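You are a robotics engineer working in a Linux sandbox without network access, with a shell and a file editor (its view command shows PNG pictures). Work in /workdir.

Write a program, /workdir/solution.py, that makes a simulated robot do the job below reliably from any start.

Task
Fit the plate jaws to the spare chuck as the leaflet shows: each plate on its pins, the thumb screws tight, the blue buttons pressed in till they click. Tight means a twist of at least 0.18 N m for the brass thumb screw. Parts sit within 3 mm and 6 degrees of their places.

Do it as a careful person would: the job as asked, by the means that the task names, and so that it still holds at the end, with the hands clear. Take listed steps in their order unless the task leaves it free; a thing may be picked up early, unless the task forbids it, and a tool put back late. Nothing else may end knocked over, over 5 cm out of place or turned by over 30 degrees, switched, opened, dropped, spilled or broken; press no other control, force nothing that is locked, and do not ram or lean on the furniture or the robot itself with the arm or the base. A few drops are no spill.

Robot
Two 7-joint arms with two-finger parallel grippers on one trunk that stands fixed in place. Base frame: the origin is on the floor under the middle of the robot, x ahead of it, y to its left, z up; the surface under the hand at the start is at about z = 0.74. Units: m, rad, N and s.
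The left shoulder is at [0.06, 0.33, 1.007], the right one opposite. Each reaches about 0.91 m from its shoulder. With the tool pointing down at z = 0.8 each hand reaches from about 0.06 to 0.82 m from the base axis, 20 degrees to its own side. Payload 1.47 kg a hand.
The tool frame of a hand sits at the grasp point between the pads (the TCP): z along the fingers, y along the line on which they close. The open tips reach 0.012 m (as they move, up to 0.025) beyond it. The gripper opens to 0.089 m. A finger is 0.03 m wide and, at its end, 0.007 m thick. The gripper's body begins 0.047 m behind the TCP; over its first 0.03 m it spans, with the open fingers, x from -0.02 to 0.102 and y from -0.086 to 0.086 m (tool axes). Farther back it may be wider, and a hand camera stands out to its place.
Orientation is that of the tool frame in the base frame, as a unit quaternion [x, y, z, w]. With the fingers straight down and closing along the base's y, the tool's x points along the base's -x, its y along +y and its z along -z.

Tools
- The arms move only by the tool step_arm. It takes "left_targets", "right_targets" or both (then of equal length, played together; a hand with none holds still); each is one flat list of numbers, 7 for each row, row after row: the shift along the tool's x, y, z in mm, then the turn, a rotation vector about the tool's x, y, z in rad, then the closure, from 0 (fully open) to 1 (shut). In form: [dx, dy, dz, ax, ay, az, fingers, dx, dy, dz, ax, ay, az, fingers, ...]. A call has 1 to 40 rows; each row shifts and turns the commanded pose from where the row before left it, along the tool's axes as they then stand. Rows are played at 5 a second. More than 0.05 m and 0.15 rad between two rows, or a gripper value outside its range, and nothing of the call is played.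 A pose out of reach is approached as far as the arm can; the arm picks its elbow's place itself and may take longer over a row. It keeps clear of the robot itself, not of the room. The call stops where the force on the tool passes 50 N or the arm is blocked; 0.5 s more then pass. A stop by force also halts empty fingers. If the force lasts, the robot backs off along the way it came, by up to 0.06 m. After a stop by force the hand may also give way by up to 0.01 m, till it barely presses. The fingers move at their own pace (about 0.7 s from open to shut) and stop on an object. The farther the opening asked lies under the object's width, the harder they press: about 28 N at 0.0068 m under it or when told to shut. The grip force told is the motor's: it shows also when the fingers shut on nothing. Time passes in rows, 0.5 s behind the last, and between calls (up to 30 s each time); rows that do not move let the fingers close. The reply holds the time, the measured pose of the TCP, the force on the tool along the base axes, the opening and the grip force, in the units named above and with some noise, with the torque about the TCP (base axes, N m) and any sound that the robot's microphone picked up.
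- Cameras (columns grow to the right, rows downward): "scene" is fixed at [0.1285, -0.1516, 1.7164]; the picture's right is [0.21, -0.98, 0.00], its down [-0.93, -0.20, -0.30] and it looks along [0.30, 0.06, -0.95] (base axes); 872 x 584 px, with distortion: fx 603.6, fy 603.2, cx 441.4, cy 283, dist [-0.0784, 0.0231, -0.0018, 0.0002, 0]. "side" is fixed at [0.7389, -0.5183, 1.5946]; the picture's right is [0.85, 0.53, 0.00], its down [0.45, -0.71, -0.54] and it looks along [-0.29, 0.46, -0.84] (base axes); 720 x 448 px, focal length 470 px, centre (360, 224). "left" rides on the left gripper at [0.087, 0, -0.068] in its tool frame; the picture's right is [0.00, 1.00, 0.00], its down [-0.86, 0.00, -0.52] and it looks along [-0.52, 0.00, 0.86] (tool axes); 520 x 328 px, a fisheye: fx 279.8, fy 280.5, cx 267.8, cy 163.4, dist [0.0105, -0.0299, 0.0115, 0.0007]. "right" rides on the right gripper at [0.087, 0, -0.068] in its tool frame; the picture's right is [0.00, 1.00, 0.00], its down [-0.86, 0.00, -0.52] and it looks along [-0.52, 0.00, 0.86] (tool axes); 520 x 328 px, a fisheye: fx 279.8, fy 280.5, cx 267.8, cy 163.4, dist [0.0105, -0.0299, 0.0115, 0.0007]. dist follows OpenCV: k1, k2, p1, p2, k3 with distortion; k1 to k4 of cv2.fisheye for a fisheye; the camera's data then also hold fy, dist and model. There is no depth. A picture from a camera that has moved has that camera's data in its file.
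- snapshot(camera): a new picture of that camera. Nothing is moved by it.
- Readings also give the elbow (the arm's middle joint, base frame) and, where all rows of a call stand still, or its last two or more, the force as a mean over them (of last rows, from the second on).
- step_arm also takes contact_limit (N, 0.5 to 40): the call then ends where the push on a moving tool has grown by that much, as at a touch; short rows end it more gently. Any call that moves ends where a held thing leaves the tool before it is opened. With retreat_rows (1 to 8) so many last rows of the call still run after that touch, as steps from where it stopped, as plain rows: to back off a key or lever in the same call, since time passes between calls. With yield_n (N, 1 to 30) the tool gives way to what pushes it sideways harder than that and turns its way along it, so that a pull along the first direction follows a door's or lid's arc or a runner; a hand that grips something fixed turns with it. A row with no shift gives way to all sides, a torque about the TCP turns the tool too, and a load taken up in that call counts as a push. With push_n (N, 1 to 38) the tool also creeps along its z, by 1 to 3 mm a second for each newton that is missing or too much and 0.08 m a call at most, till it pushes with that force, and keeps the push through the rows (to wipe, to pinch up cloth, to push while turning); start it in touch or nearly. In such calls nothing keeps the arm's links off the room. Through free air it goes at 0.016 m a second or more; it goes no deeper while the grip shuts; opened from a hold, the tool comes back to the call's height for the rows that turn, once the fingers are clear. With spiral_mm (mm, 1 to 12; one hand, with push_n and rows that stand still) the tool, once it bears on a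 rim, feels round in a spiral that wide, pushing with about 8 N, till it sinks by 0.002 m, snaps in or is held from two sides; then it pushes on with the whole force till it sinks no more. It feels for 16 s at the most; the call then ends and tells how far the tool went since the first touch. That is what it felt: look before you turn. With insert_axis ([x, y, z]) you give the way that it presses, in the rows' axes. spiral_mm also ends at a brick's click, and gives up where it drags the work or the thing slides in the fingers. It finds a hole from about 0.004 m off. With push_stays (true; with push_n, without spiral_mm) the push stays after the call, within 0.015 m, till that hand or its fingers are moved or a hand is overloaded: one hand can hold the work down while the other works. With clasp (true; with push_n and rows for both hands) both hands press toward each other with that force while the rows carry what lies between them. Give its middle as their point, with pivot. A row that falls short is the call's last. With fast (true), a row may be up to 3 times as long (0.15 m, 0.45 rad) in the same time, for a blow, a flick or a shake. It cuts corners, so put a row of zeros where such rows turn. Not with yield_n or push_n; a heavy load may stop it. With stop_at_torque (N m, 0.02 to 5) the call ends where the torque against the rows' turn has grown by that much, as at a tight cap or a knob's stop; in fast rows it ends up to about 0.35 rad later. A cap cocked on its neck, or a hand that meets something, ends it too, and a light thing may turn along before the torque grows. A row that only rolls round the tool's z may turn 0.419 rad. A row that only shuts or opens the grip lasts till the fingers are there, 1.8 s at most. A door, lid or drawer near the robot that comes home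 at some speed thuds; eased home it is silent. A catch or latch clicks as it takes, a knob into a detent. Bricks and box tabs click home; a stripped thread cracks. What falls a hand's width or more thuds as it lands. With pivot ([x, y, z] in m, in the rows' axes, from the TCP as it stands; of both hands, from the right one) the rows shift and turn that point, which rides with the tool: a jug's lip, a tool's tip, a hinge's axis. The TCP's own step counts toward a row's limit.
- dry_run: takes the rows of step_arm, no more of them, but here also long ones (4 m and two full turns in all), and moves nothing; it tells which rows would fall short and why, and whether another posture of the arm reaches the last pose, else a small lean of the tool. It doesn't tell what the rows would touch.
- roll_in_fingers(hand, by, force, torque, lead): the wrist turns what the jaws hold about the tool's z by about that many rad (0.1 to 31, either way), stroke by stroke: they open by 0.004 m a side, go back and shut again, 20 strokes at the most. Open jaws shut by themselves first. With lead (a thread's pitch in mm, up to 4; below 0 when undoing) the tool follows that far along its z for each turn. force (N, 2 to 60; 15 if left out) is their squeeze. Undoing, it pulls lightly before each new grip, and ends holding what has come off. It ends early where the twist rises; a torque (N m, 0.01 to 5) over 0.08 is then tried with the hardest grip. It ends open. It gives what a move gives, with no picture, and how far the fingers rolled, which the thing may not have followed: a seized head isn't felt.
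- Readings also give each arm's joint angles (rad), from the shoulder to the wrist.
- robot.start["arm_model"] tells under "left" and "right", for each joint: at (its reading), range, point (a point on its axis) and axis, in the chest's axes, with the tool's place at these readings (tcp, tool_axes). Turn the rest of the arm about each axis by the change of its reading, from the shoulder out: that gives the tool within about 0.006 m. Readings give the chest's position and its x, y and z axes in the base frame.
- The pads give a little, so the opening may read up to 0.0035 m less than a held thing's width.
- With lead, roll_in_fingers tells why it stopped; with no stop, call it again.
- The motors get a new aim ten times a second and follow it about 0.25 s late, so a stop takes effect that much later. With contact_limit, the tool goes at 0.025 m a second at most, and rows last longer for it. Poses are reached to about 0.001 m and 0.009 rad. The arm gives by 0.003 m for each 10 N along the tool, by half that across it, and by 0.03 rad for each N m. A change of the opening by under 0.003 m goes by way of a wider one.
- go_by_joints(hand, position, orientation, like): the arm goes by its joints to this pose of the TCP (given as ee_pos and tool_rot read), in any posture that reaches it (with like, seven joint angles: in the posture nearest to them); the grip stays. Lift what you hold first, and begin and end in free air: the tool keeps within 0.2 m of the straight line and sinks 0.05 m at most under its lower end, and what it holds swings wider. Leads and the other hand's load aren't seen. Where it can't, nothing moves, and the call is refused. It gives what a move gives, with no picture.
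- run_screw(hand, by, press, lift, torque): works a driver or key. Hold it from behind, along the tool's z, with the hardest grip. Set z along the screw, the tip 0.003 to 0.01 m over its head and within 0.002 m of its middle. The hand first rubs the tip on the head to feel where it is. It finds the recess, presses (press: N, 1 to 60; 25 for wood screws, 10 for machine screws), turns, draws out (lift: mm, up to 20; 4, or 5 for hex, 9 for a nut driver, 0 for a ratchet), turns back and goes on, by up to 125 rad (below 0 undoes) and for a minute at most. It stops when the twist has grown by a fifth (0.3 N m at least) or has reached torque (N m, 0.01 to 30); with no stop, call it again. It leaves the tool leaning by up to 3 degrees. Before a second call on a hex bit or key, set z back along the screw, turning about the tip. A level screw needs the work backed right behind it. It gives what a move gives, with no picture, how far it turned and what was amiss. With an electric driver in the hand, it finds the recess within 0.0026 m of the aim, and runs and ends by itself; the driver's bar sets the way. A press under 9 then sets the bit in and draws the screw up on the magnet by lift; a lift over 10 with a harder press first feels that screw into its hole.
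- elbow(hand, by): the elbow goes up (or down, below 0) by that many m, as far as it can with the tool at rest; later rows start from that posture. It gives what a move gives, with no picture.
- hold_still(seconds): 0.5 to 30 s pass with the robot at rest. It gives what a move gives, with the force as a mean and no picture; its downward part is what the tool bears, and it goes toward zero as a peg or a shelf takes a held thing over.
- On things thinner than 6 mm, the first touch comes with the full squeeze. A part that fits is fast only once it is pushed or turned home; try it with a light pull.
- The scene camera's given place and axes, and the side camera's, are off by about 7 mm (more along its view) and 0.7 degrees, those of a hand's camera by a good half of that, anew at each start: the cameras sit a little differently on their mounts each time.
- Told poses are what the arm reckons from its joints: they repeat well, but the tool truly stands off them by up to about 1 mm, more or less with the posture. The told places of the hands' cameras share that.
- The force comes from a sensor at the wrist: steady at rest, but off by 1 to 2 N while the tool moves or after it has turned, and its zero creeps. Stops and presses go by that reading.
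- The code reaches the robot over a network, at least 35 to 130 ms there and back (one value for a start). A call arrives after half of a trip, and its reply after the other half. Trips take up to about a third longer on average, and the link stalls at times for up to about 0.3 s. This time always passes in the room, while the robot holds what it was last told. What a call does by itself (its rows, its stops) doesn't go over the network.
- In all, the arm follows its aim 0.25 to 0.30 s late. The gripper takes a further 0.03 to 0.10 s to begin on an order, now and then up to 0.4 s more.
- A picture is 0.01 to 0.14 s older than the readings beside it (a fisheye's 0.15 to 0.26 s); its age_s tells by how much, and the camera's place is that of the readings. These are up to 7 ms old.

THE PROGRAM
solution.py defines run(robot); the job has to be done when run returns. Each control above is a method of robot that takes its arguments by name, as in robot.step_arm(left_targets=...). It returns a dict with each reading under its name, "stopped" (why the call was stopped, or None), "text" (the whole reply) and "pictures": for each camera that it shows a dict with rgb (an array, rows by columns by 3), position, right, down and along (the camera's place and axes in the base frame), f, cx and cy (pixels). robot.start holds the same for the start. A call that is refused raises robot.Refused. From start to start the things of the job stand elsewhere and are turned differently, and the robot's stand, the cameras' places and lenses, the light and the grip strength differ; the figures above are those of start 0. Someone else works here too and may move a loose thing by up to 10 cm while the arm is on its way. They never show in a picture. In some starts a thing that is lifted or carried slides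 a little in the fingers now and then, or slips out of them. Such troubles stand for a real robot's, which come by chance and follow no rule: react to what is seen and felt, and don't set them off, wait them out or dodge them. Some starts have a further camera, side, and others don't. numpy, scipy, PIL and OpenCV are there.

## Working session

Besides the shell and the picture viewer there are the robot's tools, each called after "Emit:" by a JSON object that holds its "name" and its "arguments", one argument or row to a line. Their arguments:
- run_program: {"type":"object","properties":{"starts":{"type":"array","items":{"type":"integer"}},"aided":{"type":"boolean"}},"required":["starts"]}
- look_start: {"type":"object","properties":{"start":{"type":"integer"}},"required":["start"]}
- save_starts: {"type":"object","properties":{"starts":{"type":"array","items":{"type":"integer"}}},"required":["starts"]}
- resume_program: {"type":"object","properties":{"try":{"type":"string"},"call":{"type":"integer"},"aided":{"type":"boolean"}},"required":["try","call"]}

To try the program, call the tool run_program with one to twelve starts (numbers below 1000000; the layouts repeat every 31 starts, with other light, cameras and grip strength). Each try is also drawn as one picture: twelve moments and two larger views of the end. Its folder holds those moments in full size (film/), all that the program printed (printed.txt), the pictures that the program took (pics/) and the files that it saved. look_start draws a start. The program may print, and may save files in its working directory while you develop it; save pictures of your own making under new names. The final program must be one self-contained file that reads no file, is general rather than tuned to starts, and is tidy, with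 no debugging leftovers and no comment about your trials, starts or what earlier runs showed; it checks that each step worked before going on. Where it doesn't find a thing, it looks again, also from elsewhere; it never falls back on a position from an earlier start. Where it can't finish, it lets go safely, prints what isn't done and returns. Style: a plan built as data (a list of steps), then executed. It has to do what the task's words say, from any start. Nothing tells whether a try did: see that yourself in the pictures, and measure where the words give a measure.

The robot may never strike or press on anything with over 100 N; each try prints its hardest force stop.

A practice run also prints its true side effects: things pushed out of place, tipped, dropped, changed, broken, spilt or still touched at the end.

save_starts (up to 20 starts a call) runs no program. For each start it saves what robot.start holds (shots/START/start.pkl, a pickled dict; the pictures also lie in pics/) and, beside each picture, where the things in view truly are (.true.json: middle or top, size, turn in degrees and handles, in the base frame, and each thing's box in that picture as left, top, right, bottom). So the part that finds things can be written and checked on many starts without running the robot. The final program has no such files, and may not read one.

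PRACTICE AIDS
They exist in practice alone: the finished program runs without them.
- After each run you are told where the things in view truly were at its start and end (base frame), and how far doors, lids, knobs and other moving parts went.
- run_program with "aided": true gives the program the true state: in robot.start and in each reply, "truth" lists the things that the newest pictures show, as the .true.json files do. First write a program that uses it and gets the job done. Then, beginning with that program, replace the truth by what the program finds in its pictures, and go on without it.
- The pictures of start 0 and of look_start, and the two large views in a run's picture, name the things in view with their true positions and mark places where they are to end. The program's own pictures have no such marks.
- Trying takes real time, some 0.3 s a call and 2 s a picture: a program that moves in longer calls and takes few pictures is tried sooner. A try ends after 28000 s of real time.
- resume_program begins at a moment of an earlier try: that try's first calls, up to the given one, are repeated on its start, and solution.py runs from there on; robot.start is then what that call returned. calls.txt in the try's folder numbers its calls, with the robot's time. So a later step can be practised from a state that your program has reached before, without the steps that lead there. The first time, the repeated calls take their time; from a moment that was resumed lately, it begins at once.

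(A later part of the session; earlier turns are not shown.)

View /workdir/v/a.png

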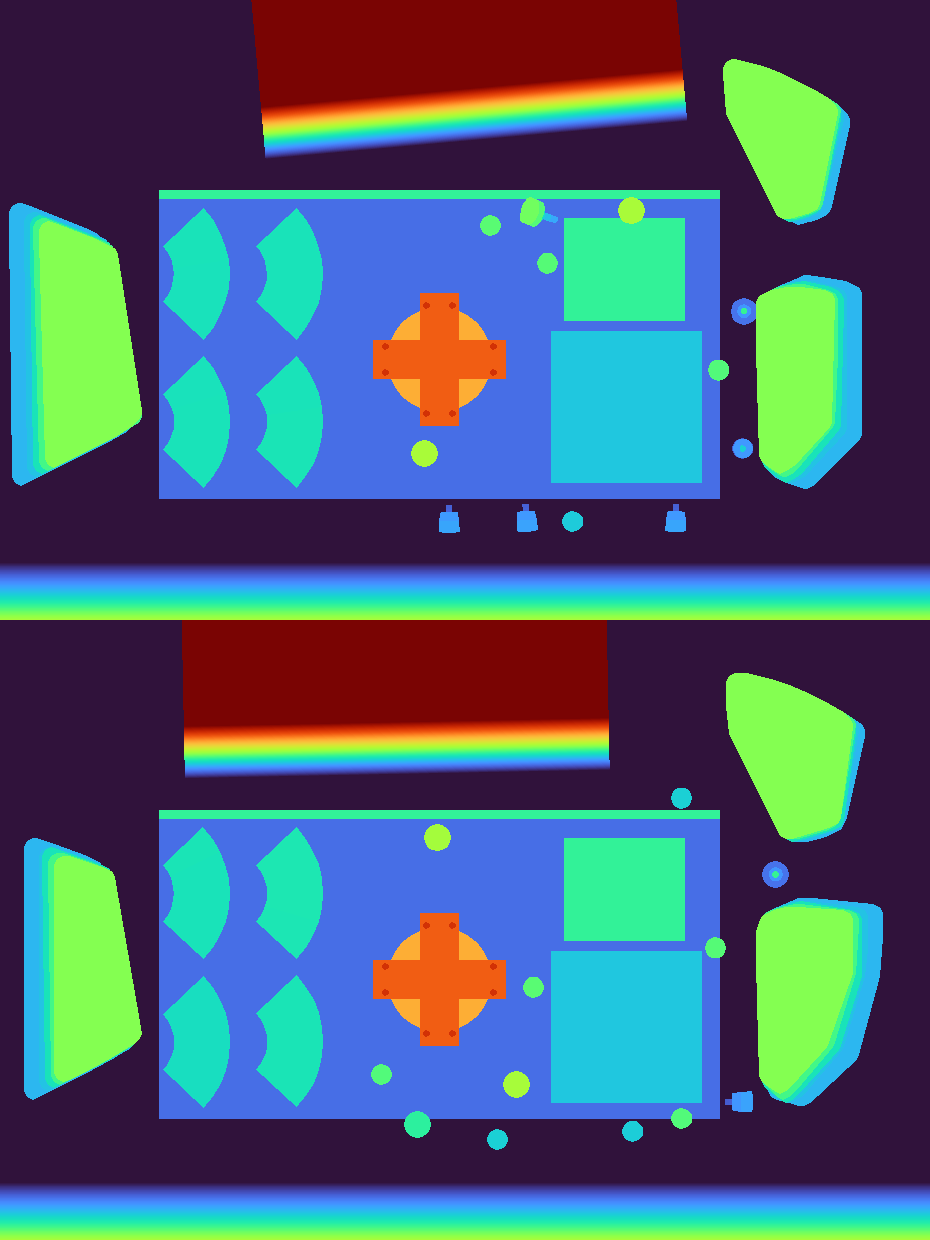

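```bash
cd /workdir && ls && wc -l src/*.py && cat build.sh && cat src/a_head.py src/b_view.py
```

```text
build.sh
dev
pics
runs
shots
solution.py
src
start0
util.py
v
  223 src/a_head.py
  196 src/b_view.py
  239 src/c_arm.py
  141 src/d_terrain.py
  193 src/e_parts.py
   71 src/f_plates.py
  228 src/g_grips.py
  146 src/h_bench.py
  321 src/i_skills.py
   55 src/j_plan.py
 1813 total
#!/bin/bash
cd /workdir; cat src/*.py "$@" > solution.py; cat src/*.py > dev/lib.py
"""Fit the plate jaws to the spare chuck: four plates, four thumb screws, eight buttons.

Lengths are in metres and angles in radians. Places are given in the board frame: its origin
is on the table under the chuck's axis, x points to the leaflet, y to the plates' side, z up.
"""
from contextlib import suppress
from dataclasses import dataclass, replace
from functools import cache
from itertools import product

import cv2
import numpy as np
from scipy.ndimage import map_coordinates
from scipy.optimize import least_squares
from scipy.spatial import cKDTree
from scipy.spatial.transform import Rotation

MM = 0.001
DEG = np.pi / 180
UP = np.array([0.0, 0.0, 1.0])


class Trouble(Exception):
    """A step did not work out; it may be tried again."""


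# ---------------------------------------------------------------- poses

def turn(vector):
    """Rotation matrix of a rotation vector."""
    return cv2.Rodrigues(np.asarray(vector, float))[0]


def turn_vector(R):
    return Rotation.from_matrix(R).as_rotvec()


def pose(p=(0, 0, 0), R=np.eye(3)):
    T = np.eye(4)
    T[:3, :3], T[:3, 3] = R, p
    return T


def inverse(T):
    return pose(-T[:3, :3].T @ T[:3, 3], T[:3, :3].T)


def apply(T, points):
    return np.asarray(points) @ T[:3, :3].T + T[:3, 3]


def shifted(T, by):
    T = T.copy()
    T[..., :3, 3] += by
    return T


def unit(v):
    return v / (np.linalg.norm(v, axis=-1, keepdims=True) + 1e-12)


def wrap(angle):
    return (angle + np.pi) % (2 * np.pi) - np.pi


def angle_between(a, b):
    return float(np.arccos(np.clip(np.dot(a, b), -1, 1)))


def ramp(value, zero, one):
    return np.clip((value - zero) / (one - zero), 0, 1)


def circle(count):
    angles = np.linspace(0, 2 * np.pi, count, endpoint=False)
    return np.c_[np.cos(angles), np.sin(angles)]


def across(axis):
    """Two unit vectors square to an axis and to each other."""
    first = unit(np.cross(axis, np.eye(3)[np.abs(axis).argmin(axis=-1)]))
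    return np.stack([first, np.cross(axis, first)], axis=-2)


def hand_turn(yaw, tilt=0.0):
    """Fingers down with the camera towards yaw; a tilt above zero raises the camera."""
    c, s = np.cos(tilt), np.sin(tilt)
    return turn(yaw * UP) @ np.array([[c, 0, s], [0, -1, 0], [s, 0, -c]])


def hand_yaw(R):
    return np.arctan2(R[..., 0, 1], -R[..., 1, 1])


def upright(T):
    return pose(T[:3, 3], hand_turn(hand_yaw(T)))


# ---------------------------------------------------------------- the kit's dimensions

TABLE_HEIGHT = 0.74
BOARD_TOP = 12 * MM
JAW_TOP = 71.8 * MM
JAW_RADIUS = 54 * MM
PIN_HEIGHT = 7 * MM
PLATE_THICKNESS = 10 * MM
PLATE_WIDTH = 55 * MM
PLATE_TOP = JAW_TOP + PLATE_THICKNESS
PLATE_REST_TOP = 30 * MM

# Holes as x, y, z, radius.
BUTTON_RACK = np.array([[x, y, 24.6, 3.65] for x, y in product((-99.6, -47.6, 4.4), (-239.1, -187.1, -135.1))
                        if (x, y) != (4.4, -239.1)]) * MM
SCREW_RACK = np.array([[x, y, 33.9, 3.65] for x, y in product((60.4, 118.4), (-220, -150))]) * MM
JAW_HOLES = np.array([[JAW_RADIUS * c, JAW_RADIUS * s, JAW_TOP, 3.25 * MM]
                      for c, s in ((1, 0), (0, 1), (-1, 0), (0, -1))])
FIXED_HOLES = np.vstack([BUTTON_RACK, SCREW_RACK, JAW_HOLES])

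# A plate's frame: origin on its top face at the screw hole, x towards its round edge.
PLATE_HOLES = np.array([[0, 0, 0, 3.08], [0, -13, 0, 2.88], [0, 13, 0, 2.88],
                        [21, -36, 0, 3.08], [21, 36, 0, 3.08]]) * MM
PLATE_MIDDLE = 13.5 * MM


PLATE_OUTLINE = np.array([[r * np.cos(a) - 54, r * np.sin(a), 0] for r, ends in ((95, (-1, 1)), (40, (1, -1)))
                          for a in np.linspace(*ends, 11) * 43.6 * DEG]) * MM

# The fixed blocks of the kit as x from, x to, y from, y to, top.
BLOCKS = np.array([[-138.5, 169, -280, 280, 12], [161, 169, -280, 280, 34],
                   [-123, 27.5, -262.5, -112, 24.6], [39.5, 141, -245.5, -125, 33.9],
                   [-66, 66, -19, 19, 71.8], [-19, 19, -66, 66, 71.8]]) * MM
CHUCK_RADIUS, CHUCK_TOP = 52 * MM, 62 * MM
TABLE_EDGE = -183 * MM
LEAFLET_HEIGHT, LEAFLET_WIDTH, LEAFLET_LEAN = 265 * MM, 425 * MM, 0.58


@dataclass(frozen=True)
class Kind:
    """A screw or a button: its head comes first, then the thinner sections down to its tip.

    A section is (from, to, radius at from, radius at to), along the axis from the head's middle.
    Its knurls and rounded corners make the head look smaller than it is; looks is that section.
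    """
    name: str
    count: int
    sections: tuple
    looks: tuple

    @property
    def radius(self):
        return self.sections[0][2]

    @property
    def shoulder(self):
        return self.sections[-1][0]

    @property
    def tip(self):
        return self.sections[-1][1]


def in_mm(*lengths):
    return tuple(length * MM for length in lengths)


SCREW = Kind("thumb screw", 4, (in_mm(-6, 6, 13, 13), in_mm(6, 11, 6.5, 6.5), in_mm(11, 28, 2.75, 2.75)),
             in_mm(-5.8, 5.8, 12.5, 12.5))
BUTTON = Kind("button", 8, (in_mm(-9, 9, 10, 8.75), in_mm(9, 17, 2.7, 2.7)), in_mm(-8.7, 8.6, 10, 8.65))


@dataclass(eq=False)
class Part:
    """A screw or button: the middle of its head, and its axis from there to its tip."""
    kind: Kind
    centre: np.ndarray
    axis: np.ndarray

    def at(self, along):
        return self.centre + along * self.axis

    def moved(self, T):
        return Part(self.kind, apply(T, self.centre), T[:3, :3] @ self.axis)

    def slices(self, count=3):
        """Rings of points on the surface: for each section, so many rings."""
        ring = circle(16) @ across(self.axis)
        return np.array([[self.at(t) + r * ring for t, r in zip(np.linspace(t0, t1, count), np.linspace(r0, r1, count))]
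                         for t0, t1, r0, r1 in self.kind.sections])

    @property
    def lean(self):
        return angle_between(self.axis, -UP)


def seat_of(jaw):
    """Pose of a plate that sits on the jaw at this angle."""
    R = turn(jaw * UP)
    return pose(R @ [JAW_RADIUS, 0, PLATE_TOP], R)


def holes_of(plate):
    return np.c_[apply(plate, PLATE_HOLES[:, :3]), PLATE_HOLES[:, 3]]


# ---------------------------------------------------------------- the hand's dimensions

FULL_GAP = 88.8 * MM
PAD_HALF_WIDTH = 15 * MM
# A finger's outline: distance behind its tip, half its width, its thickness out from the pad's face.
FINGER = np.array([[0, 15.4, 7], [8, 15.4, 7], [14, 16, 13], [34, 16, 13], [42, 20, 20], [57, 20, 35], [80, 20, 50]]) * MM


def tip_reach(gap):
    """How far the finger tips reach beyond the TCP at this opening."""
    return np.sqrt((55 * MM) ** 2 - (gap / 2 - 8.9 * MM) ** 2) - 30.4 * MM


def finger_rings(gap):
    """The corners of the cross sections of the finger on the tool's +y side."""
    return np.array([[[x, gap / 2 + y, tip_reach(gap) - back] for x, y in ((-w, 0), (w, 0), (w, out), (-w, out))]
                     for back, w, out in FINGER])


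# ---------------------------------------------------------------- pictures

class View:
    """A picture of a hand's fisheye camera, with the poses of the camera and of the tool."""

    def __init__(self, picture, camera, tool):
        self.rgb = np.asarray(picture["rgb"])
        self.gray = self.rgb.astype(np.float32).mean(axis=2)
        self.focal = np.array([picture["f"], picture["fy"]])
        self.centre = np.array([picture["cx"], picture["cy"]])
        self.dist = np.asarray(picture["dist"], float)
        self.camera, self.tool = camera, tool
        self.gap, self.wood = FULL_GAP, np.zeros(2)
        self.cache = {}

    @property
    def eye(self):
        return self.camera[:3, 3]

    def spread(self, angle):
        t, k = np.minimum(angle * angle, 2.5), self.dist
        return 1 + t * (k[0] + t * (k[1] + t * (k[2] + t * k[3])))

    def project(self, points, camera=None):
        camera = self.camera if camera is None else camera
        q = (np.asarray(points) - camera[:3, 3]) @ camera[:3, :3]
        r = np.hypot(q[..., 0], q[..., 1]) + 1e-12
        angle = np.arctan2(r, q[..., 2])
        return q[..., :2] * (angle * self.spread(angle) / r)[..., None] * self.focal + self.centre

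    def ray(self, pixels):
        xy = (np.asarray(pixels, float) - self.centre) / self.focal
        r = np.hypot(xy[..., 0], xy[..., 1]) + 1e-12
        angle = r
        for _ in range(6):
            angle = r / self.spread(angle)
        q = np.concatenate([xy * (np.sin(angle) / r)[..., None], np.cos(angle)[..., None]], axis=-1)
        return q @ self.camera[:3, :3].T

    def hit(self, pixels, height):
        """Where the pixels' rays meet the level plane at this height."""
        ray = self.ray(pixels)
        return self.eye + ray * ((height - self.eye[2]) / np.minimum(ray[..., 2], -1e-3))[..., None]

    def inside(self, pixels, border=3):
        rows, columns = self.gray.shape
        return np.all((pixels > border) & (pixels < [columns - 1 - border, rows - 1 - border]), axis=-1)

    def shift(self, by):
        self.camera, self.tool = shifted(self.camera, by), shifted(self.tool, by)

    def hues(self):
        """How much yellower and how much redder than the kit's wood each pixel is."""
        if "hues" not in self.cache:
            log = np.log(cv2.GaussianBlur(self.rgb.astype(np.float32), (0, 0), 0.6) + 6)
            self.cache["hues"] = np.stack([log[..., 1] - log[..., 2], log[..., 0] - log[..., 1]], axis=-1)
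        return np.moveaxis(self.cache["hues"] - self.wood.astype(np.float32), -1, 0)

    def tint(self, kind):
        """From 0 to 1: how much each pixel has the colour of this kind of part."""
        if kind not in self.cache:
            yellow, red = self.hues()
            if kind is SCREW:
                self.cache[kind] = ramp(yellow, 0.12, 0.42) * ramp(red - 0.2 * yellow, 0.35, 0.2)
            else:
                self.cache[kind] = ramp(yellow, -0.5, -0.85) * ramp(np.abs(red - 0.7 * yellow), 0.55, 0.35)
        return self.cache[kind]

    def votes(self, kind, places):
        """From 0 to 1: how much each place shows a lone patch of this kind's colour and size."""
        pixels = self.project(places)
        size = kind.radius * self.focal[0] / np.linalg.norm(places - self.eye, axis=1)
        sums = cv2.integral(self.tint(kind))

        def box(half):
            ends = [np.clip(np.round(pixels + 0.5 + sign * half[:, None]), 0, self.gray.shape[::-1]).astype(int)
                    for sign in (-1, 1)]
            (x0, y0), (x1, y1) = ends[0].T, ends[1].T
            return np.array([sums[y1, x1] + sums[y0, x0] - sums[y0, x1] - sums[y1, x0], (x1 - x0) * (y1 - y0) + 1e-3])

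        inner, outer = box(0.75 * size), box(1.8 * size) - box(1.2 * size)
        return np.clip(inner[0] / inner[1] - 1.5 * outer[0] / (outer[1] + 1), 0, 1) * self.inside(pixels)

    def fingers(self):
        """Mask of the pixels that the hand's own fingers cover."""
        if "fingers" not in self.cache:
            mask = np.zeros(self.gray.shape, np.uint8)
            for side in (-1, 1):
                rings = finger_rings(self.gap) * [1, side, 1]
                for pair in zip(rings, rings[1:]):
                    pixels = self.project(apply(self.tool, np.vstack(pair)))
                    cv2.fillConvexPoly(mask, cv2.convexHull(np.round(pixels).astype(np.int32)), 1)
            self.cache["fingers"] = cv2.dilate(mask, np.ones((5, 5), np.uint8)).astype(np.float32)
        return self.cache["fingers"]

    def dots(self):
        """Pixels of small dark round spots."""
        if "dots" not in self.cache:
            gray = cv2.GaussianBlur(self.gray, (0, 0), 0.6)
            ground = cv2.morphologyEx(gray, cv2.MORPH_CLOSE, cv2.getStructuringElement(cv2.MORPH_ELLIPSE, (23, 23)))
            depth = (ground - gray) / (ground + 8)
            found = []
            for level in (0.5, 0.3):
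                _, _, stats, centres = cv2.connectedComponentsWithStats((depth > level).astype(np.uint8))
                for (_, _, w, h, area), centre in zip(stats[1:], centres[1:]):
                    if (4 <= area <= 400 and max(w, h) <= 2.6 * min(w, h) and area >= 0.55 * w * h
                            and all(np.hypot(*(centre - other)) > 3 for other in found)):
                        found.append(centre)
            self.cache["dots"] = np.array(found).reshape(-1, 2)
        return self.cache["dots"]

    def rim(self, centre, radius, R=np.eye(3), reach=1.6 * MM):
        """Pixel of the middle of a hole's rim near this place, or None if no clean rim shows."""
        ring = circle(24)
        terms = np.c_[ring, np.ones(len(ring))]
        radii = radius + np.linspace(-reach, reach, 33)
        for _ in range(3):
            pixels = self.project(centre + (ring @ R[:, :2].T)[:, None] * radii[:, None])
            if not self.inside(pixels, 1).all():
                return None
            gray = sample(self.gray, pixels)
            slope = cv2.GaussianBlur(np.gradient(gray, axis=1), (0, 0), 1.5, sigmaY=0.01)
            near = np.abs(np.arange(len(radii)) - slope.argmax(axis=1)[:, None]) < 9
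            weight = np.clip(slope - 0.5 * slope.max(axis=1, keepdims=True), 0, None) * near
            edge = (weight * radii).sum(axis=1) / (weight.sum(axis=1) + 1e-9)
            trust = np.ones(len(ring))
            for _ in range(4):
                fit = np.linalg.lstsq(terms * trust[:, None], edge * trust, rcond=None)[0]
                miss = terms @ fit - edge
                trust = 1 / np.sqrt(1 + (miss / (0.15 * MM)) ** 2)
            centre = centre + R[:, :2] @ fit[:2]
        pixel_size = np.linalg.norm(centre - self.eye) / self.focal[0]
        clean = (np.quantile(np.abs(miss), 0.7) < 0.12 * MM + 0.2 * pixel_size
                 and abs(fit[2] - radius) < 0.4 * MM + 0.3 * pixel_size
                 and np.median(gray[:, 2] / (gray[:, -1] + 1)) < 0.85)
        return self.project(centre) if clean else None

    def match(self, holes, within, R=np.eye(3)):
        """The holes that show within this distance of their places, and their pixels."""
        kept, pixels = [], []
        for index, hole in enumerate(holes):
            centre, sight = hole[:3], hole[:3] - self.eye
            if -np.dot(unit(sight), R[:, 2]) < 0.45 or not self.inside(self.project(centre)):
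                continue
            starts = [centre]
            if len(self.dots()):
                rays = self.ray(self.dots())
                places = self.eye + rays * (sight @ R[:, 2] / np.minimum(rays @ R[:, 2], -1e-3))[:, None]
                nearest = places[np.linalg.norm(places - centre, axis=1).argmin()]
                if np.linalg.norm(nearest - centre) < within:
                    starts.insert(0, nearest)
            for start in starts:
                pixel = self.rim(start, hole[3], R)
                if pixel is not None and np.linalg.norm(np.cross(self.ray(pixel), sight)) < within:
                    kept.append(index)
                    pixels.append(pixel)
                    break
        return np.array(kept, int), np.array(pixels).reshape(-1, 2)


def sample(image, pixels):
    return map_coordinates(image, [pixels[..., 1], pixels[..., 0]], order=1, mode="nearest")


def nudge(x):
    """The small pose change given by a shift in mm and a rotation vector in mrad."""
    return pose(x[:3] * MM, turn(x[3:6] * 0.001))


def find_board(view, turned=40, moved=1.0):
    """Match the fixed holes to a picture's dots: the number that agree and the board's pose."""
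    best = (0, None)
    if len(view.dots()) < 6:
        return best
    levels, level = np.unique(FIXED_HOLES[:, 2], return_inverse=True)
    seen = np.array([view.hit(view.dots(), z)[:, :2] for z in levels])[level]
    for yaw in sorted(np.arange(-turned, turned + 1, 2) * DEG, key=abs):
        votes = seen - (FIXED_HOLES[:, :3] @ turn(yaw * UP).T)[:, None, :2]
        tries = votes[:len(BUTTON_RACK) + len(SCREW_RACK)].reshape(-1, 2)
        tries = tries[np.abs(tries).max(axis=1) < moved]
        misses = np.transpose([cKDTree(own).query(tries)[0] for own in votes])
        scores = np.clip(1.3 - misses / (8 * MM), 0, 1).sum(axis=1)
        if len(tries) and scores.max() > best[0] + 0.05:
            best = (scores.max(), pose([*tries[scores.argmax()], 0], turn(yaw * UP)))
    return best


def wood_hues(view):
    """The hues at places of the board that show in a picture."""
    places = np.array([[x, y, BOARD_TOP] for x, y in product(np.arange(-0.12, 0.15, 0.01), np.arange(-0.25, 0.11, 0.01))
                       if np.hypot(x, y) > 0.09])
    pixels = view.project(places)
    pixels = pixels[view.inside(pixels) & (sample(view.fingers(), pixels) == 0) & (sample(view.gray, pixels) < 200)]
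    return np.array([sample(hue, pixels) for hue in view.hues()])
```

```bash
cd /workdir && cat src/c_arm.py src/d_terrain.py
```

```text
# ---------------------------------------------------------------- the arms

class Chain:
    """The kinematics of one arm, in the base frame."""

    def __init__(self, start, side):
        model, chest = start["arm_model"][side], np.array(start["chest position"])
        self.at, self.limits = np.array(model["at"]), np.array(model["range"])
        self.points, self.axes = np.array(model["point"]) + chest, unit(np.array(model["axis"]))
        self.tool = pose(model["tcp"] + chest, Rotation.from_matrix(np.transpose(model["tool_axes"])).as_matrix())
        self.sense = self.axes[0, 2]

    def forward(self, q):
        T, points, axes = np.eye(4), [], []
        for point, axis, angle in zip(self.points, self.axes, q - self.at):
            points.append(apply(T, point))
            axes.append(T[:3, :3] @ axis)
            R = turn(axis * angle)
            T = T @ pose(point - R @ point, R)
        return T @ self.tool, np.array(points), np.array(axes)

    def bearing(self, p):
        return np.arctan2(p[1] - self.points[0, 1], p[0] - self.points[0, 0])

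    def posture(self, T):
        """Joint angles for this pose with the elbow up, or None if they come near a limit."""
        bearing = self.bearing(T[:3, 3])
        q = np.array([self.sense * bearing, 0.2, 0, 1.9, 0, 1.1, self.sense * wrap(bearing - hand_yaw(T[:3, :3]))])
        free = [0, 1, 3, 4, 5, 6]
        for _ in range(18):
            now, points, axes = self.forward(q)
            miss = np.r_[T[:3, 3] - now[:3, 3], 0.3 * cv2.Rodrigues(T[:3, :3] @ now[:3, :3].T)[0][:, 0]]
            if np.linalg.norm(miss) < 0.5 * MM:
                easy = 0.65 < q[3] < 2.95 and abs(q[4]) < 1.7 and 0.25 < q[5] < 2.6 and abs(q[6]) < 2.7
                return q if easy and abs(q[1]) < 1.8 else None
            J = np.vstack([np.cross(axes, now[:3, 3] - points).T, 0.3 * axes.T])[:, free]
            step = np.linalg.solve(J.T @ J + 1e-4 * np.eye(6), J.T @ miss)
            q[free] += step * min(1, 0.4 / np.abs(step).max())
        return None


class Arm:
    """One arm with its hand and camera; takes and gives poses in the board frame."""

    def __init__(self, robot, side):
        self.robot, self.side = robot, side
        self.chain = Chain(robot.start, side)
        self.board = pose([0, 0, TABLE_HEIGHT])
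        self.closure = 0.0
        self.reply = robot.start
        self.aim = self.measured()
        picture = robot.start["pictures"][side]
        self.told_mount = inverse(self.chain.tool) @ pose(picture["position"], camera_axes(picture))
        self.mount = self.told_mount
        self.wood = np.zeros(2)
        self.postures, self.failed = {}, []

    def reading(self, name):
        return np.array(self.reply[f"{self.side}_{name}"])

    def measured(self):
        return pose(self.reading("ee_pos"), Rotation.from_quat(self.reading("tool_rot")).as_matrix())

    @property
    def pose(self):
        return inverse(self.board) @ self.measured()

    @property
    def gap(self):
        return float(self.reading("finger_gap"))

    @property
    def force(self):
        return self.board[:3, :3].T @ self.reading("ft_force")

    def heard(self, sound):
        return sound in str(self.reply.get("heard", ""))

    def bearing(self, p):
        """The direction from the shoulder to a place."""
        return self.chain.bearing(apply(self.board, p)) - np.arctan2(self.board[1, 0], self.board[0, 0])

    def posture(self, T):
        """The joint angles for about this pose, or None."""
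        T = self.board @ T
        key = tuple(np.round(T[:3] / [0.04, 0.04, 0.04, 20 * MM]).ravel())
        if key not in self.postures:
            self.postures[key] = self.chain.posture(T)
        return self.postures[key]

    def reaches(self, T):
        return self.posture(T) is not None

    def eased(self, T):
        """The pose through which the hand comes to this one: a steep hand travels upright."""
        return upright(T) if -T[2, 2] < np.cos(35 * DEG) and self.reaches(upright(T)) else T

    def can_work_at(self, T, terrain):
        """Whether the hand can come down to this pose, with the wrist and the forearm clear of the terrain."""
        twist = wrap(hand_yaw(T) - self.bearing(T[:3, 3]))
        if abs(twist) > 2.7 or not (self.reaches(T) and self.reaches(shifted(T, 70 * MM * UP))):
            return False
        elbow, wrist = apply(inverse(self.board), self.chain.forward(self.posture(T))[1][3:5])
        ball = unit(np.array([[0, 0, -1], *np.c_[circle(8), -np.ones(8)], *np.c_[circle(8), np.zeros(8)]])) * 58 * MM
        return terrain.room(np.linspace(wrist, elbow, 6)[:, None] + ball).min() > 5 * MM

    def distrust(self, poses):
        """For each pose, how many poses like it have failed."""
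        return sum((np.linalg.norm(poses[..., :3, 3] - T[:3, 3], axis=-1) < 25 * MM)
                   & (np.sum(poses[..., :3, :3] * T[:3, :3], axis=(-1, -2)) > 1 + 2 * np.cos(18 * DEG)) for T in self.failed)

    def take(self, reply, kept=False):
        """Note a reply. Unless the aim is known to be kept, the tool's pose is the new aim."""
        self.reply = reply
        if reply["stopped"] or not kept:
            self.aim = self.measured()
        return reply

    def play(self, steps=(), rest=1, **options):
        """Send one row for each step: a base frame pose for the tool, or a closure for the fingers."""
        steps = list(steps) + [None] * rest
        for first in range(0, len(steps), 40):
            rows = []
            for step in steps[first:first + 40]:
                aim = step if np.ndim(step) else self.aim
                self.closure = step if np.isscalar(step) else self.closure
                change, self.aim = inverse(self.aim) @ aim, aim
                rows += [*change[:3, 3] / MM, *turn_vector(change[:3, :3]), self.closure]
            reply = self.robot.step_arm(**{f"{self.side}_targets": [float(x) for x in rows]}, **options)
            if self.take(reply, kept="push_n" not in options)["stopped"]:
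                break
        return self.reply

    def way(self, start, goal, stride):
        """Poses along a straight line; the hand turns the way round that its last joint allows."""
        ends = []
        for T in (start, goal):
            bearing, yaw = self.chain.bearing(T[:3, 3]), hand_yaw(T[:3, :3])
            ends.append((bearing - wrap(bearing - yaw), turn(-yaw * UP) @ T[:3, :3]))
        (yaw0, lean0), (yaw1, lean1) = ends
        lean, shift = turn_vector(lean0.T @ lean1), goal[:3, 3] - start[:3, 3]
        count = max(np.linalg.norm(shift) / stride, np.hypot(yaw1 - yaw0, np.linalg.norm(lean)) / 0.13, 1)
        return [pose(start[:3, 3] + s * shift, turn((yaw0 + s * (yaw1 - yaw0)) * UP) @ lean0 @ turn(s * lean))
                for s in np.linspace(0, 1, int(np.ceil(count)) + 1)[1:]]

    def move(self, *goals, stride=40 * MM, rest=1, **options):
        aims = [self.aim]
        for goal in goals:
            aims += self.way(aims[-1], self.board @ goal, stride)
        return self.play(aims[1:], rest, **options)

    def fly(self, *goals, **options):
        """Move through free air; what the tool misses its aim by corrects the later moves."""
        for _ in range(2):
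            stopped = self.move(*goals, **options)["stopped"]
            if stopped:
                raise Trouble(f"the {self.side} arm was stopped: {stopped}")
            off, goals = inverse(self.aim) @ self.measured(), goals[-1:]
            miss = max(np.linalg.norm(off[:3, 3]) / MM, np.linalg.norm(turn_vector(off[:3, :3])) / (0.6 * DEG))
            share = 1.0 if miss > 1.4 else 0.5
            self.aim = self.aim @ pose(share * off[:3, 3], turn(share * turn_vector(off[:3, :3])))
            if miss < 5:
                return
        self.failed.append(goals[0])
        raise Trouble(f"the {self.side} arm falls short of a pose")

    def feel(self, goal, force):
        """Move slowly until the tool is there or meets this force; gives how far it still is from there."""
        self.move(goal, stride=5 * MM, contact_limit=force)
        return np.linalg.norm(self.pose[:3, 3] - goal[:3, 3])

    def swing(self, goal):
        """Go to a pose in free air by the joints, which also puts the elbow back up."""
        T = self.board @ goal
        q = self.chain.posture(T)
        if q is None:
            raise Trouble(f"the {self.side} arm cannot reach a pose")
        self.take(self.robot.go_by_joints(hand=self.side, position=T[:3, 3].tolist(), like=q.tolist(),
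                                          orientation=Rotation.from_matrix(T[:3, :3]).as_quat().tolist()))

    def set_gap(self, gap, now=True):
        self.closure = closure_for(gap)
        if now:
            self.play()

    def view_of(self, picture):
        axes = camera_axes(picture) @ self.told_mount[:3, :3].T
        tool = inverse(self.board) @ pose(self.reading("ee_pos"), axes)
        view = View(picture, tool @ self.mount, tool)
        view.gap, view.wood = self.gap, self.wood
        return view

    def look(self):
        return self.view_of(self.robot.snapshot(camera=self.side)["pictures"][self.side])

    def looking_at(self, target, yaw, tilt, distance):
        """Tool pose that puts the target in the middle of the picture."""
        R = hand_turn(yaw, tilt)
        return pose(target - R @ apply(self.told_mount, [0, 0, distance]), R)

    def calibrate(self, views):
        """Fit the camera's seat on the hand and the board's pose to the holes in several views."""
        for view in views:
            score, found = find_board(view, turned=2, moved=0.04)
            if score >= 5:
                view.camera = inverse(found) @ view.camera
        for within in (6 * MM, 3 * MM, 1.5 * MM):
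            matches = [view.match(FIXED_HOLES, within) for view in views]
            if sum(len(kept) >= 3 for kept, _ in matches) < 4:
                raise Trouble(f"the {self.side} camera shows too few holes")

            def tools(x):
                return [shifted(inverse(nudge(x[6:12])) @ view.tool, own * MM)
                        for view, own in zip(views, x[12:].reshape(-1, 3))]

            def misses(x):
                mount = self.mount @ nudge(x[:6])
                return np.concatenate([(view.project(FIXED_HOLES[kept, :3], tool @ mount) - pixels).ravel()
                                       for view, tool, (kept, pixels) in zip(views, tools(x), matches)]
                                      + [x[:6] * 0.01, x[9:11] * 0.2, x[12:] * 0.4,
                                         [0.5 * (x[8] + (self.board[2, 3] - TABLE_HEIGHT) / MM)]])

            x = least_squares(misses, np.zeros(12 + 3 * len(views)), loss="soft_l1", f_scale=0.3).x
            self.mount, self.board = self.mount @ nudge(x[:6]), self.board @ nudge(x[6:12])
            for view, tool in zip(views, tools(x)):
                view.tool, view.camera = inverse(nudge(x[6:12])) @ view.tool, tool @ self.mount
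        self.wood = np.median(np.hstack([wood_hues(view) for view in views]), axis=1) + self.wood
        for view in views:
            view.tool, view.wood = view.camera @ inverse(self.mount), self.wood


def closure_for(gap):
    return float(np.clip(1 - gap / FULL_GAP, 0, 1))


def camera_axes(picture):
    return Rotation.from_matrix(np.transpose([picture["right"], picture["down"], picture["along"]])).as_matrix()


# ---------------------------------------------------------------- what stands on the table

class Terrain:
    """The height of whatever stands on the table, on a grid of 1 mm; all counts as solid down to the table."""
    CORNER, SHAPE = (-0.36, -0.62), (900, 1240)
    MARGINS = in_mm(1, 2, 3, 5, 8)

    def __init__(self, heights=None):
        self.heights = np.zeros(self.SHAPE, np.float32) if heights is None else heights.copy()
        self.holes = FIXED_HOLES
        self.grown = None

    @classmethod
    def cells(cls, points):
        return np.stack([np.clip((points[..., k] - cls.CORNER[k]) / MM + 0.5, 0, cls.SHAPE[k] - 1).astype(np.int32)
                         for k in (0, 1)], axis=-1)

    def height(self, points):
        cells = self.cells(points)
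        return self.heights[cells[..., 0], cells[..., 1]]

    def add(self, points, top=None):
        """Stand a solid on the table: the hull of these points, as high as the highest."""
        cells = self.cells(points)
        (x0, y0), (x1, y1) = cells.min(axis=0), cells.max(axis=0) + 1
        mask = np.zeros((x1 - x0, y1 - y0), np.uint8)
        cv2.fillConvexPoly(mask, cv2.convexHull((cells - [x0, y0])[:, ::-1].astype(np.int32)), 1)
        area = self.heights[x0:x1, y0:y1]
        np.maximum(area, mask * (points[:, 2].max() if top is None else top), out=area)
        self.grown = None

    def lift(self, heights):
        np.maximum(self.heights, heights, out=self.heights, casting="unsafe")
        self.grown = None

    def add_part(self, part):
        for rings in part.slices():
            for pair in zip(rings, rings[1:]):
                self.add(np.vstack(pair))

    def add_plate(self, plate):
        outline = apply(plate, PLATE_OUTLINE)
        for k in range(len(outline) // 2 - 1):
            self.add(outline[[k, k + 1, -k - 2, -k - 1]])

    def room(self, points):
        """The widest margin that each point keeps sideways, and a part of it upwards; 0 if none."""
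        if self.grown is None:
            discs = [cv2.getStructuringElement(cv2.MORPH_ELLIPSE, (2 * round(margin / MM) + 1,) * 2) for margin in self.MARGINS]
            self.grown = [cv2.dilate(self.heights, disc).ravel() + np.float32(0.4 * (margin + MM))
                          for disc, margin in zip(discs, self.MARGINS)]
        cells = self.cells(points)
        cells, z = cells[..., 0] * self.SHAPE[1] + cells[..., 1], points[..., 2]
        room = np.full(z.shape, self.MARGINS[-1])
        near = z <= self.grown[-1][cells]
        cells, z = cells[near], z[near]
        room[near] = np.r_[0, self.MARGINS][sum(z > grown[cells] for grown in self.grown)]
        return room

    def clearance(self, poses, points):
        """For each pose of the hand, the widest margin that all these points of it keep."""
        poses, points = poses.astype(np.float32), np.c_[points, np.ones(len(points))].astype(np.float32)
        return np.concatenate([self.room(np.moveaxis(some[:, :3] @ points.T, 1, 2)).min(axis=1)
                               for some in np.array_split(poses, 1 + len(poses) * len(points) // 50000)])


def kit_terrain():
    """The board with its racks and the chuck; beyond the table's near edge a slope keeps the hands off the robot's stand."""
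    terrain = Terrain()
    terrain.lift(0.8 * (TABLE_EDGE - 20 * MM - Terrain.CORNER[0] - np.arange(Terrain.SHAPE[0]) * MM)[:, None])
    for x0, x1, y0, y1, top in BLOCKS:
        terrain.add(np.array([[x, y, top] for x, y in product((x0, x1), (y0, y1))]))
    terrain.add(circle(32) * CHUCK_RADIUS, CHUCK_TOP)
    for jaw in np.arange(4) * 90 * DEG:
        for pin in holes_of(seat_of(jaw))[1:3]:
            terrain.add(pin[:2] + circle(8) * pin[3], JAW_TOP + PIN_HEIGHT)
    return terrain


def add_cloths(terrain, views):
    """Add the cores of large coloured things round the board, as far up as all views agree on them."""
    step, masks = 3, []
    xs, ys = (corner + np.arange(0, size, step) * MM for corner, size in zip(Terrain.CORNER, Terrain.SHAPE))
    grid = np.stack(np.meshgrid(xs, ys, indexing="ij"), axis=-1)
    beside = (terrain.height(grid) == 0) & (grid[..., 0] > TABLE_EDGE) & (np.abs(grid[..., 1]) > 0.27)
    for view in views:
        yellow, red = view.hues()
        masks.append(((np.abs(red + 0.12) > 0.3) | (yellow < -0.6)).astype(np.float32))
    for z in np.arange(4, 41, 6) * MM:
        points, seen, plain = np.c_[grid[beside], np.full(beside.sum(), z)], 0, 0
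        for view, mask in zip(views, masks):
            pixels = view.project(points)
            shown = view.inside(pixels) & (sample(view.fingers(), pixels) == 0)
            shown &= np.linalg.norm(points[:, :2] - view.eye[:2], axis=1) < view.eye[2]
            seen, plain = seen + shown, plain + shown * (1 - sample(mask, pixels))
        solid = np.zeros(beside.shape, np.uint8)
        solid[beside] = (seen > 0) & (plain < 0.5 + 0.1 * seen)
        solid = cv2.erode(solid, cv2.getStructuringElement(cv2.MORPH_ELLIPSE, (9, 9)))
        for outline in cv2.findContours(solid, cv2.RETR_EXTERNAL, cv2.CHAIN_APPROX_SIMPLE)[0]:
            corners = grid[outline[:, 0, 1], outline[:, 0, 0]]
            terrain.add((corners[:, None] + circle(8) * 9 * MM).reshape(-1, 2), max(z, 20 * MM) + 2 * MM)


def add_leaflet(terrain, views):
    """Add the leaning leaflet: it lies in the plane where the views of its coloured drawings meet."""
    eyes, rays, labels = [], [], []
    for index, view in enumerate(views):
        for label, kind in enumerate((SCREW, BUTTON)):
            _, _, stats, centres = cv2.connectedComponentsWithStats((view.tint(kind) > 0.35).astype(np.uint8))
            own = view.ray(centres[1:][(stats[1:, 4] >= 6) & (stats[1:, 4] < 250)])
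            eyes += [view.eye] * len(own)
            rays += list(own)
            labels += [(index, label)] * len(own)
    eyes, rays, labels = np.array(eyes), np.array(rays), np.array(labels)

    def meetings(foot, slope, within):
        normal = np.array([1, -slope, -LEAFLET_LEAN])
        points = eyes + rays * ((foot - eyes @ normal) / np.maximum(rays @ normal, 0.05))[:, None]
        kept = np.flatnonzero((points[:, 2] > 40 * MM) & (points[:, 2] < LEAFLET_HEIGHT) & (rays @ normal > 0.05))
        pairs = kept[cKDTree(np.c_[points[kept], labels[kept, 1]]).query_pairs(within, output_type="ndarray")]
        pairs = pairs[labels[pairs[:, 0], 0] != labels[pairs[:, 1], 0]]
        return points, pairs

    def score(plane):
        points, pairs = meetings(*plane, 4 * MM)
        return np.sum(1 - np.linalg.norm(points[pairs[:, 0]] - points[pairs[:, 1]], axis=1) / (4 * MM))

    best = max(product(np.arange(0.17, 0.36, 0.005), np.arange(-0.3, 0.31, 0.03)), key=score)
    best = max(product(best[0] + np.arange(-4, 5) * MM, best[1] + np.arange(-3, 4) * 0.01), key=score)
    (foot, slope), ends = (BLOCKS[0, 1] + 20 * MM, 0), (-1, 1)
    if score(best) > 40:
        (foot, slope), (points, pairs) = best, meetings(*best, 2.5 * MM)
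        drawings = points[np.unique(pairs)]
        first = np.quantile(drawings[:, 1] + slope * (drawings[:, 0] - foot), 0.02) - 29 * MM
        ends = (first, first + LEAFLET_WIDTH)
    x, y = np.indices(Terrain.SHAPE) * MM + np.reshape(Terrain.CORNER, (2, 1, 1))
    along = y + slope * (x - foot)
    terrain.lift(np.clip((x - foot - slope * y + 3 * MM) / LEAFLET_LEAN, 0, LEAFLET_HEIGHT)
                 * ((along > ends[0]) & (along < ends[1])))
```

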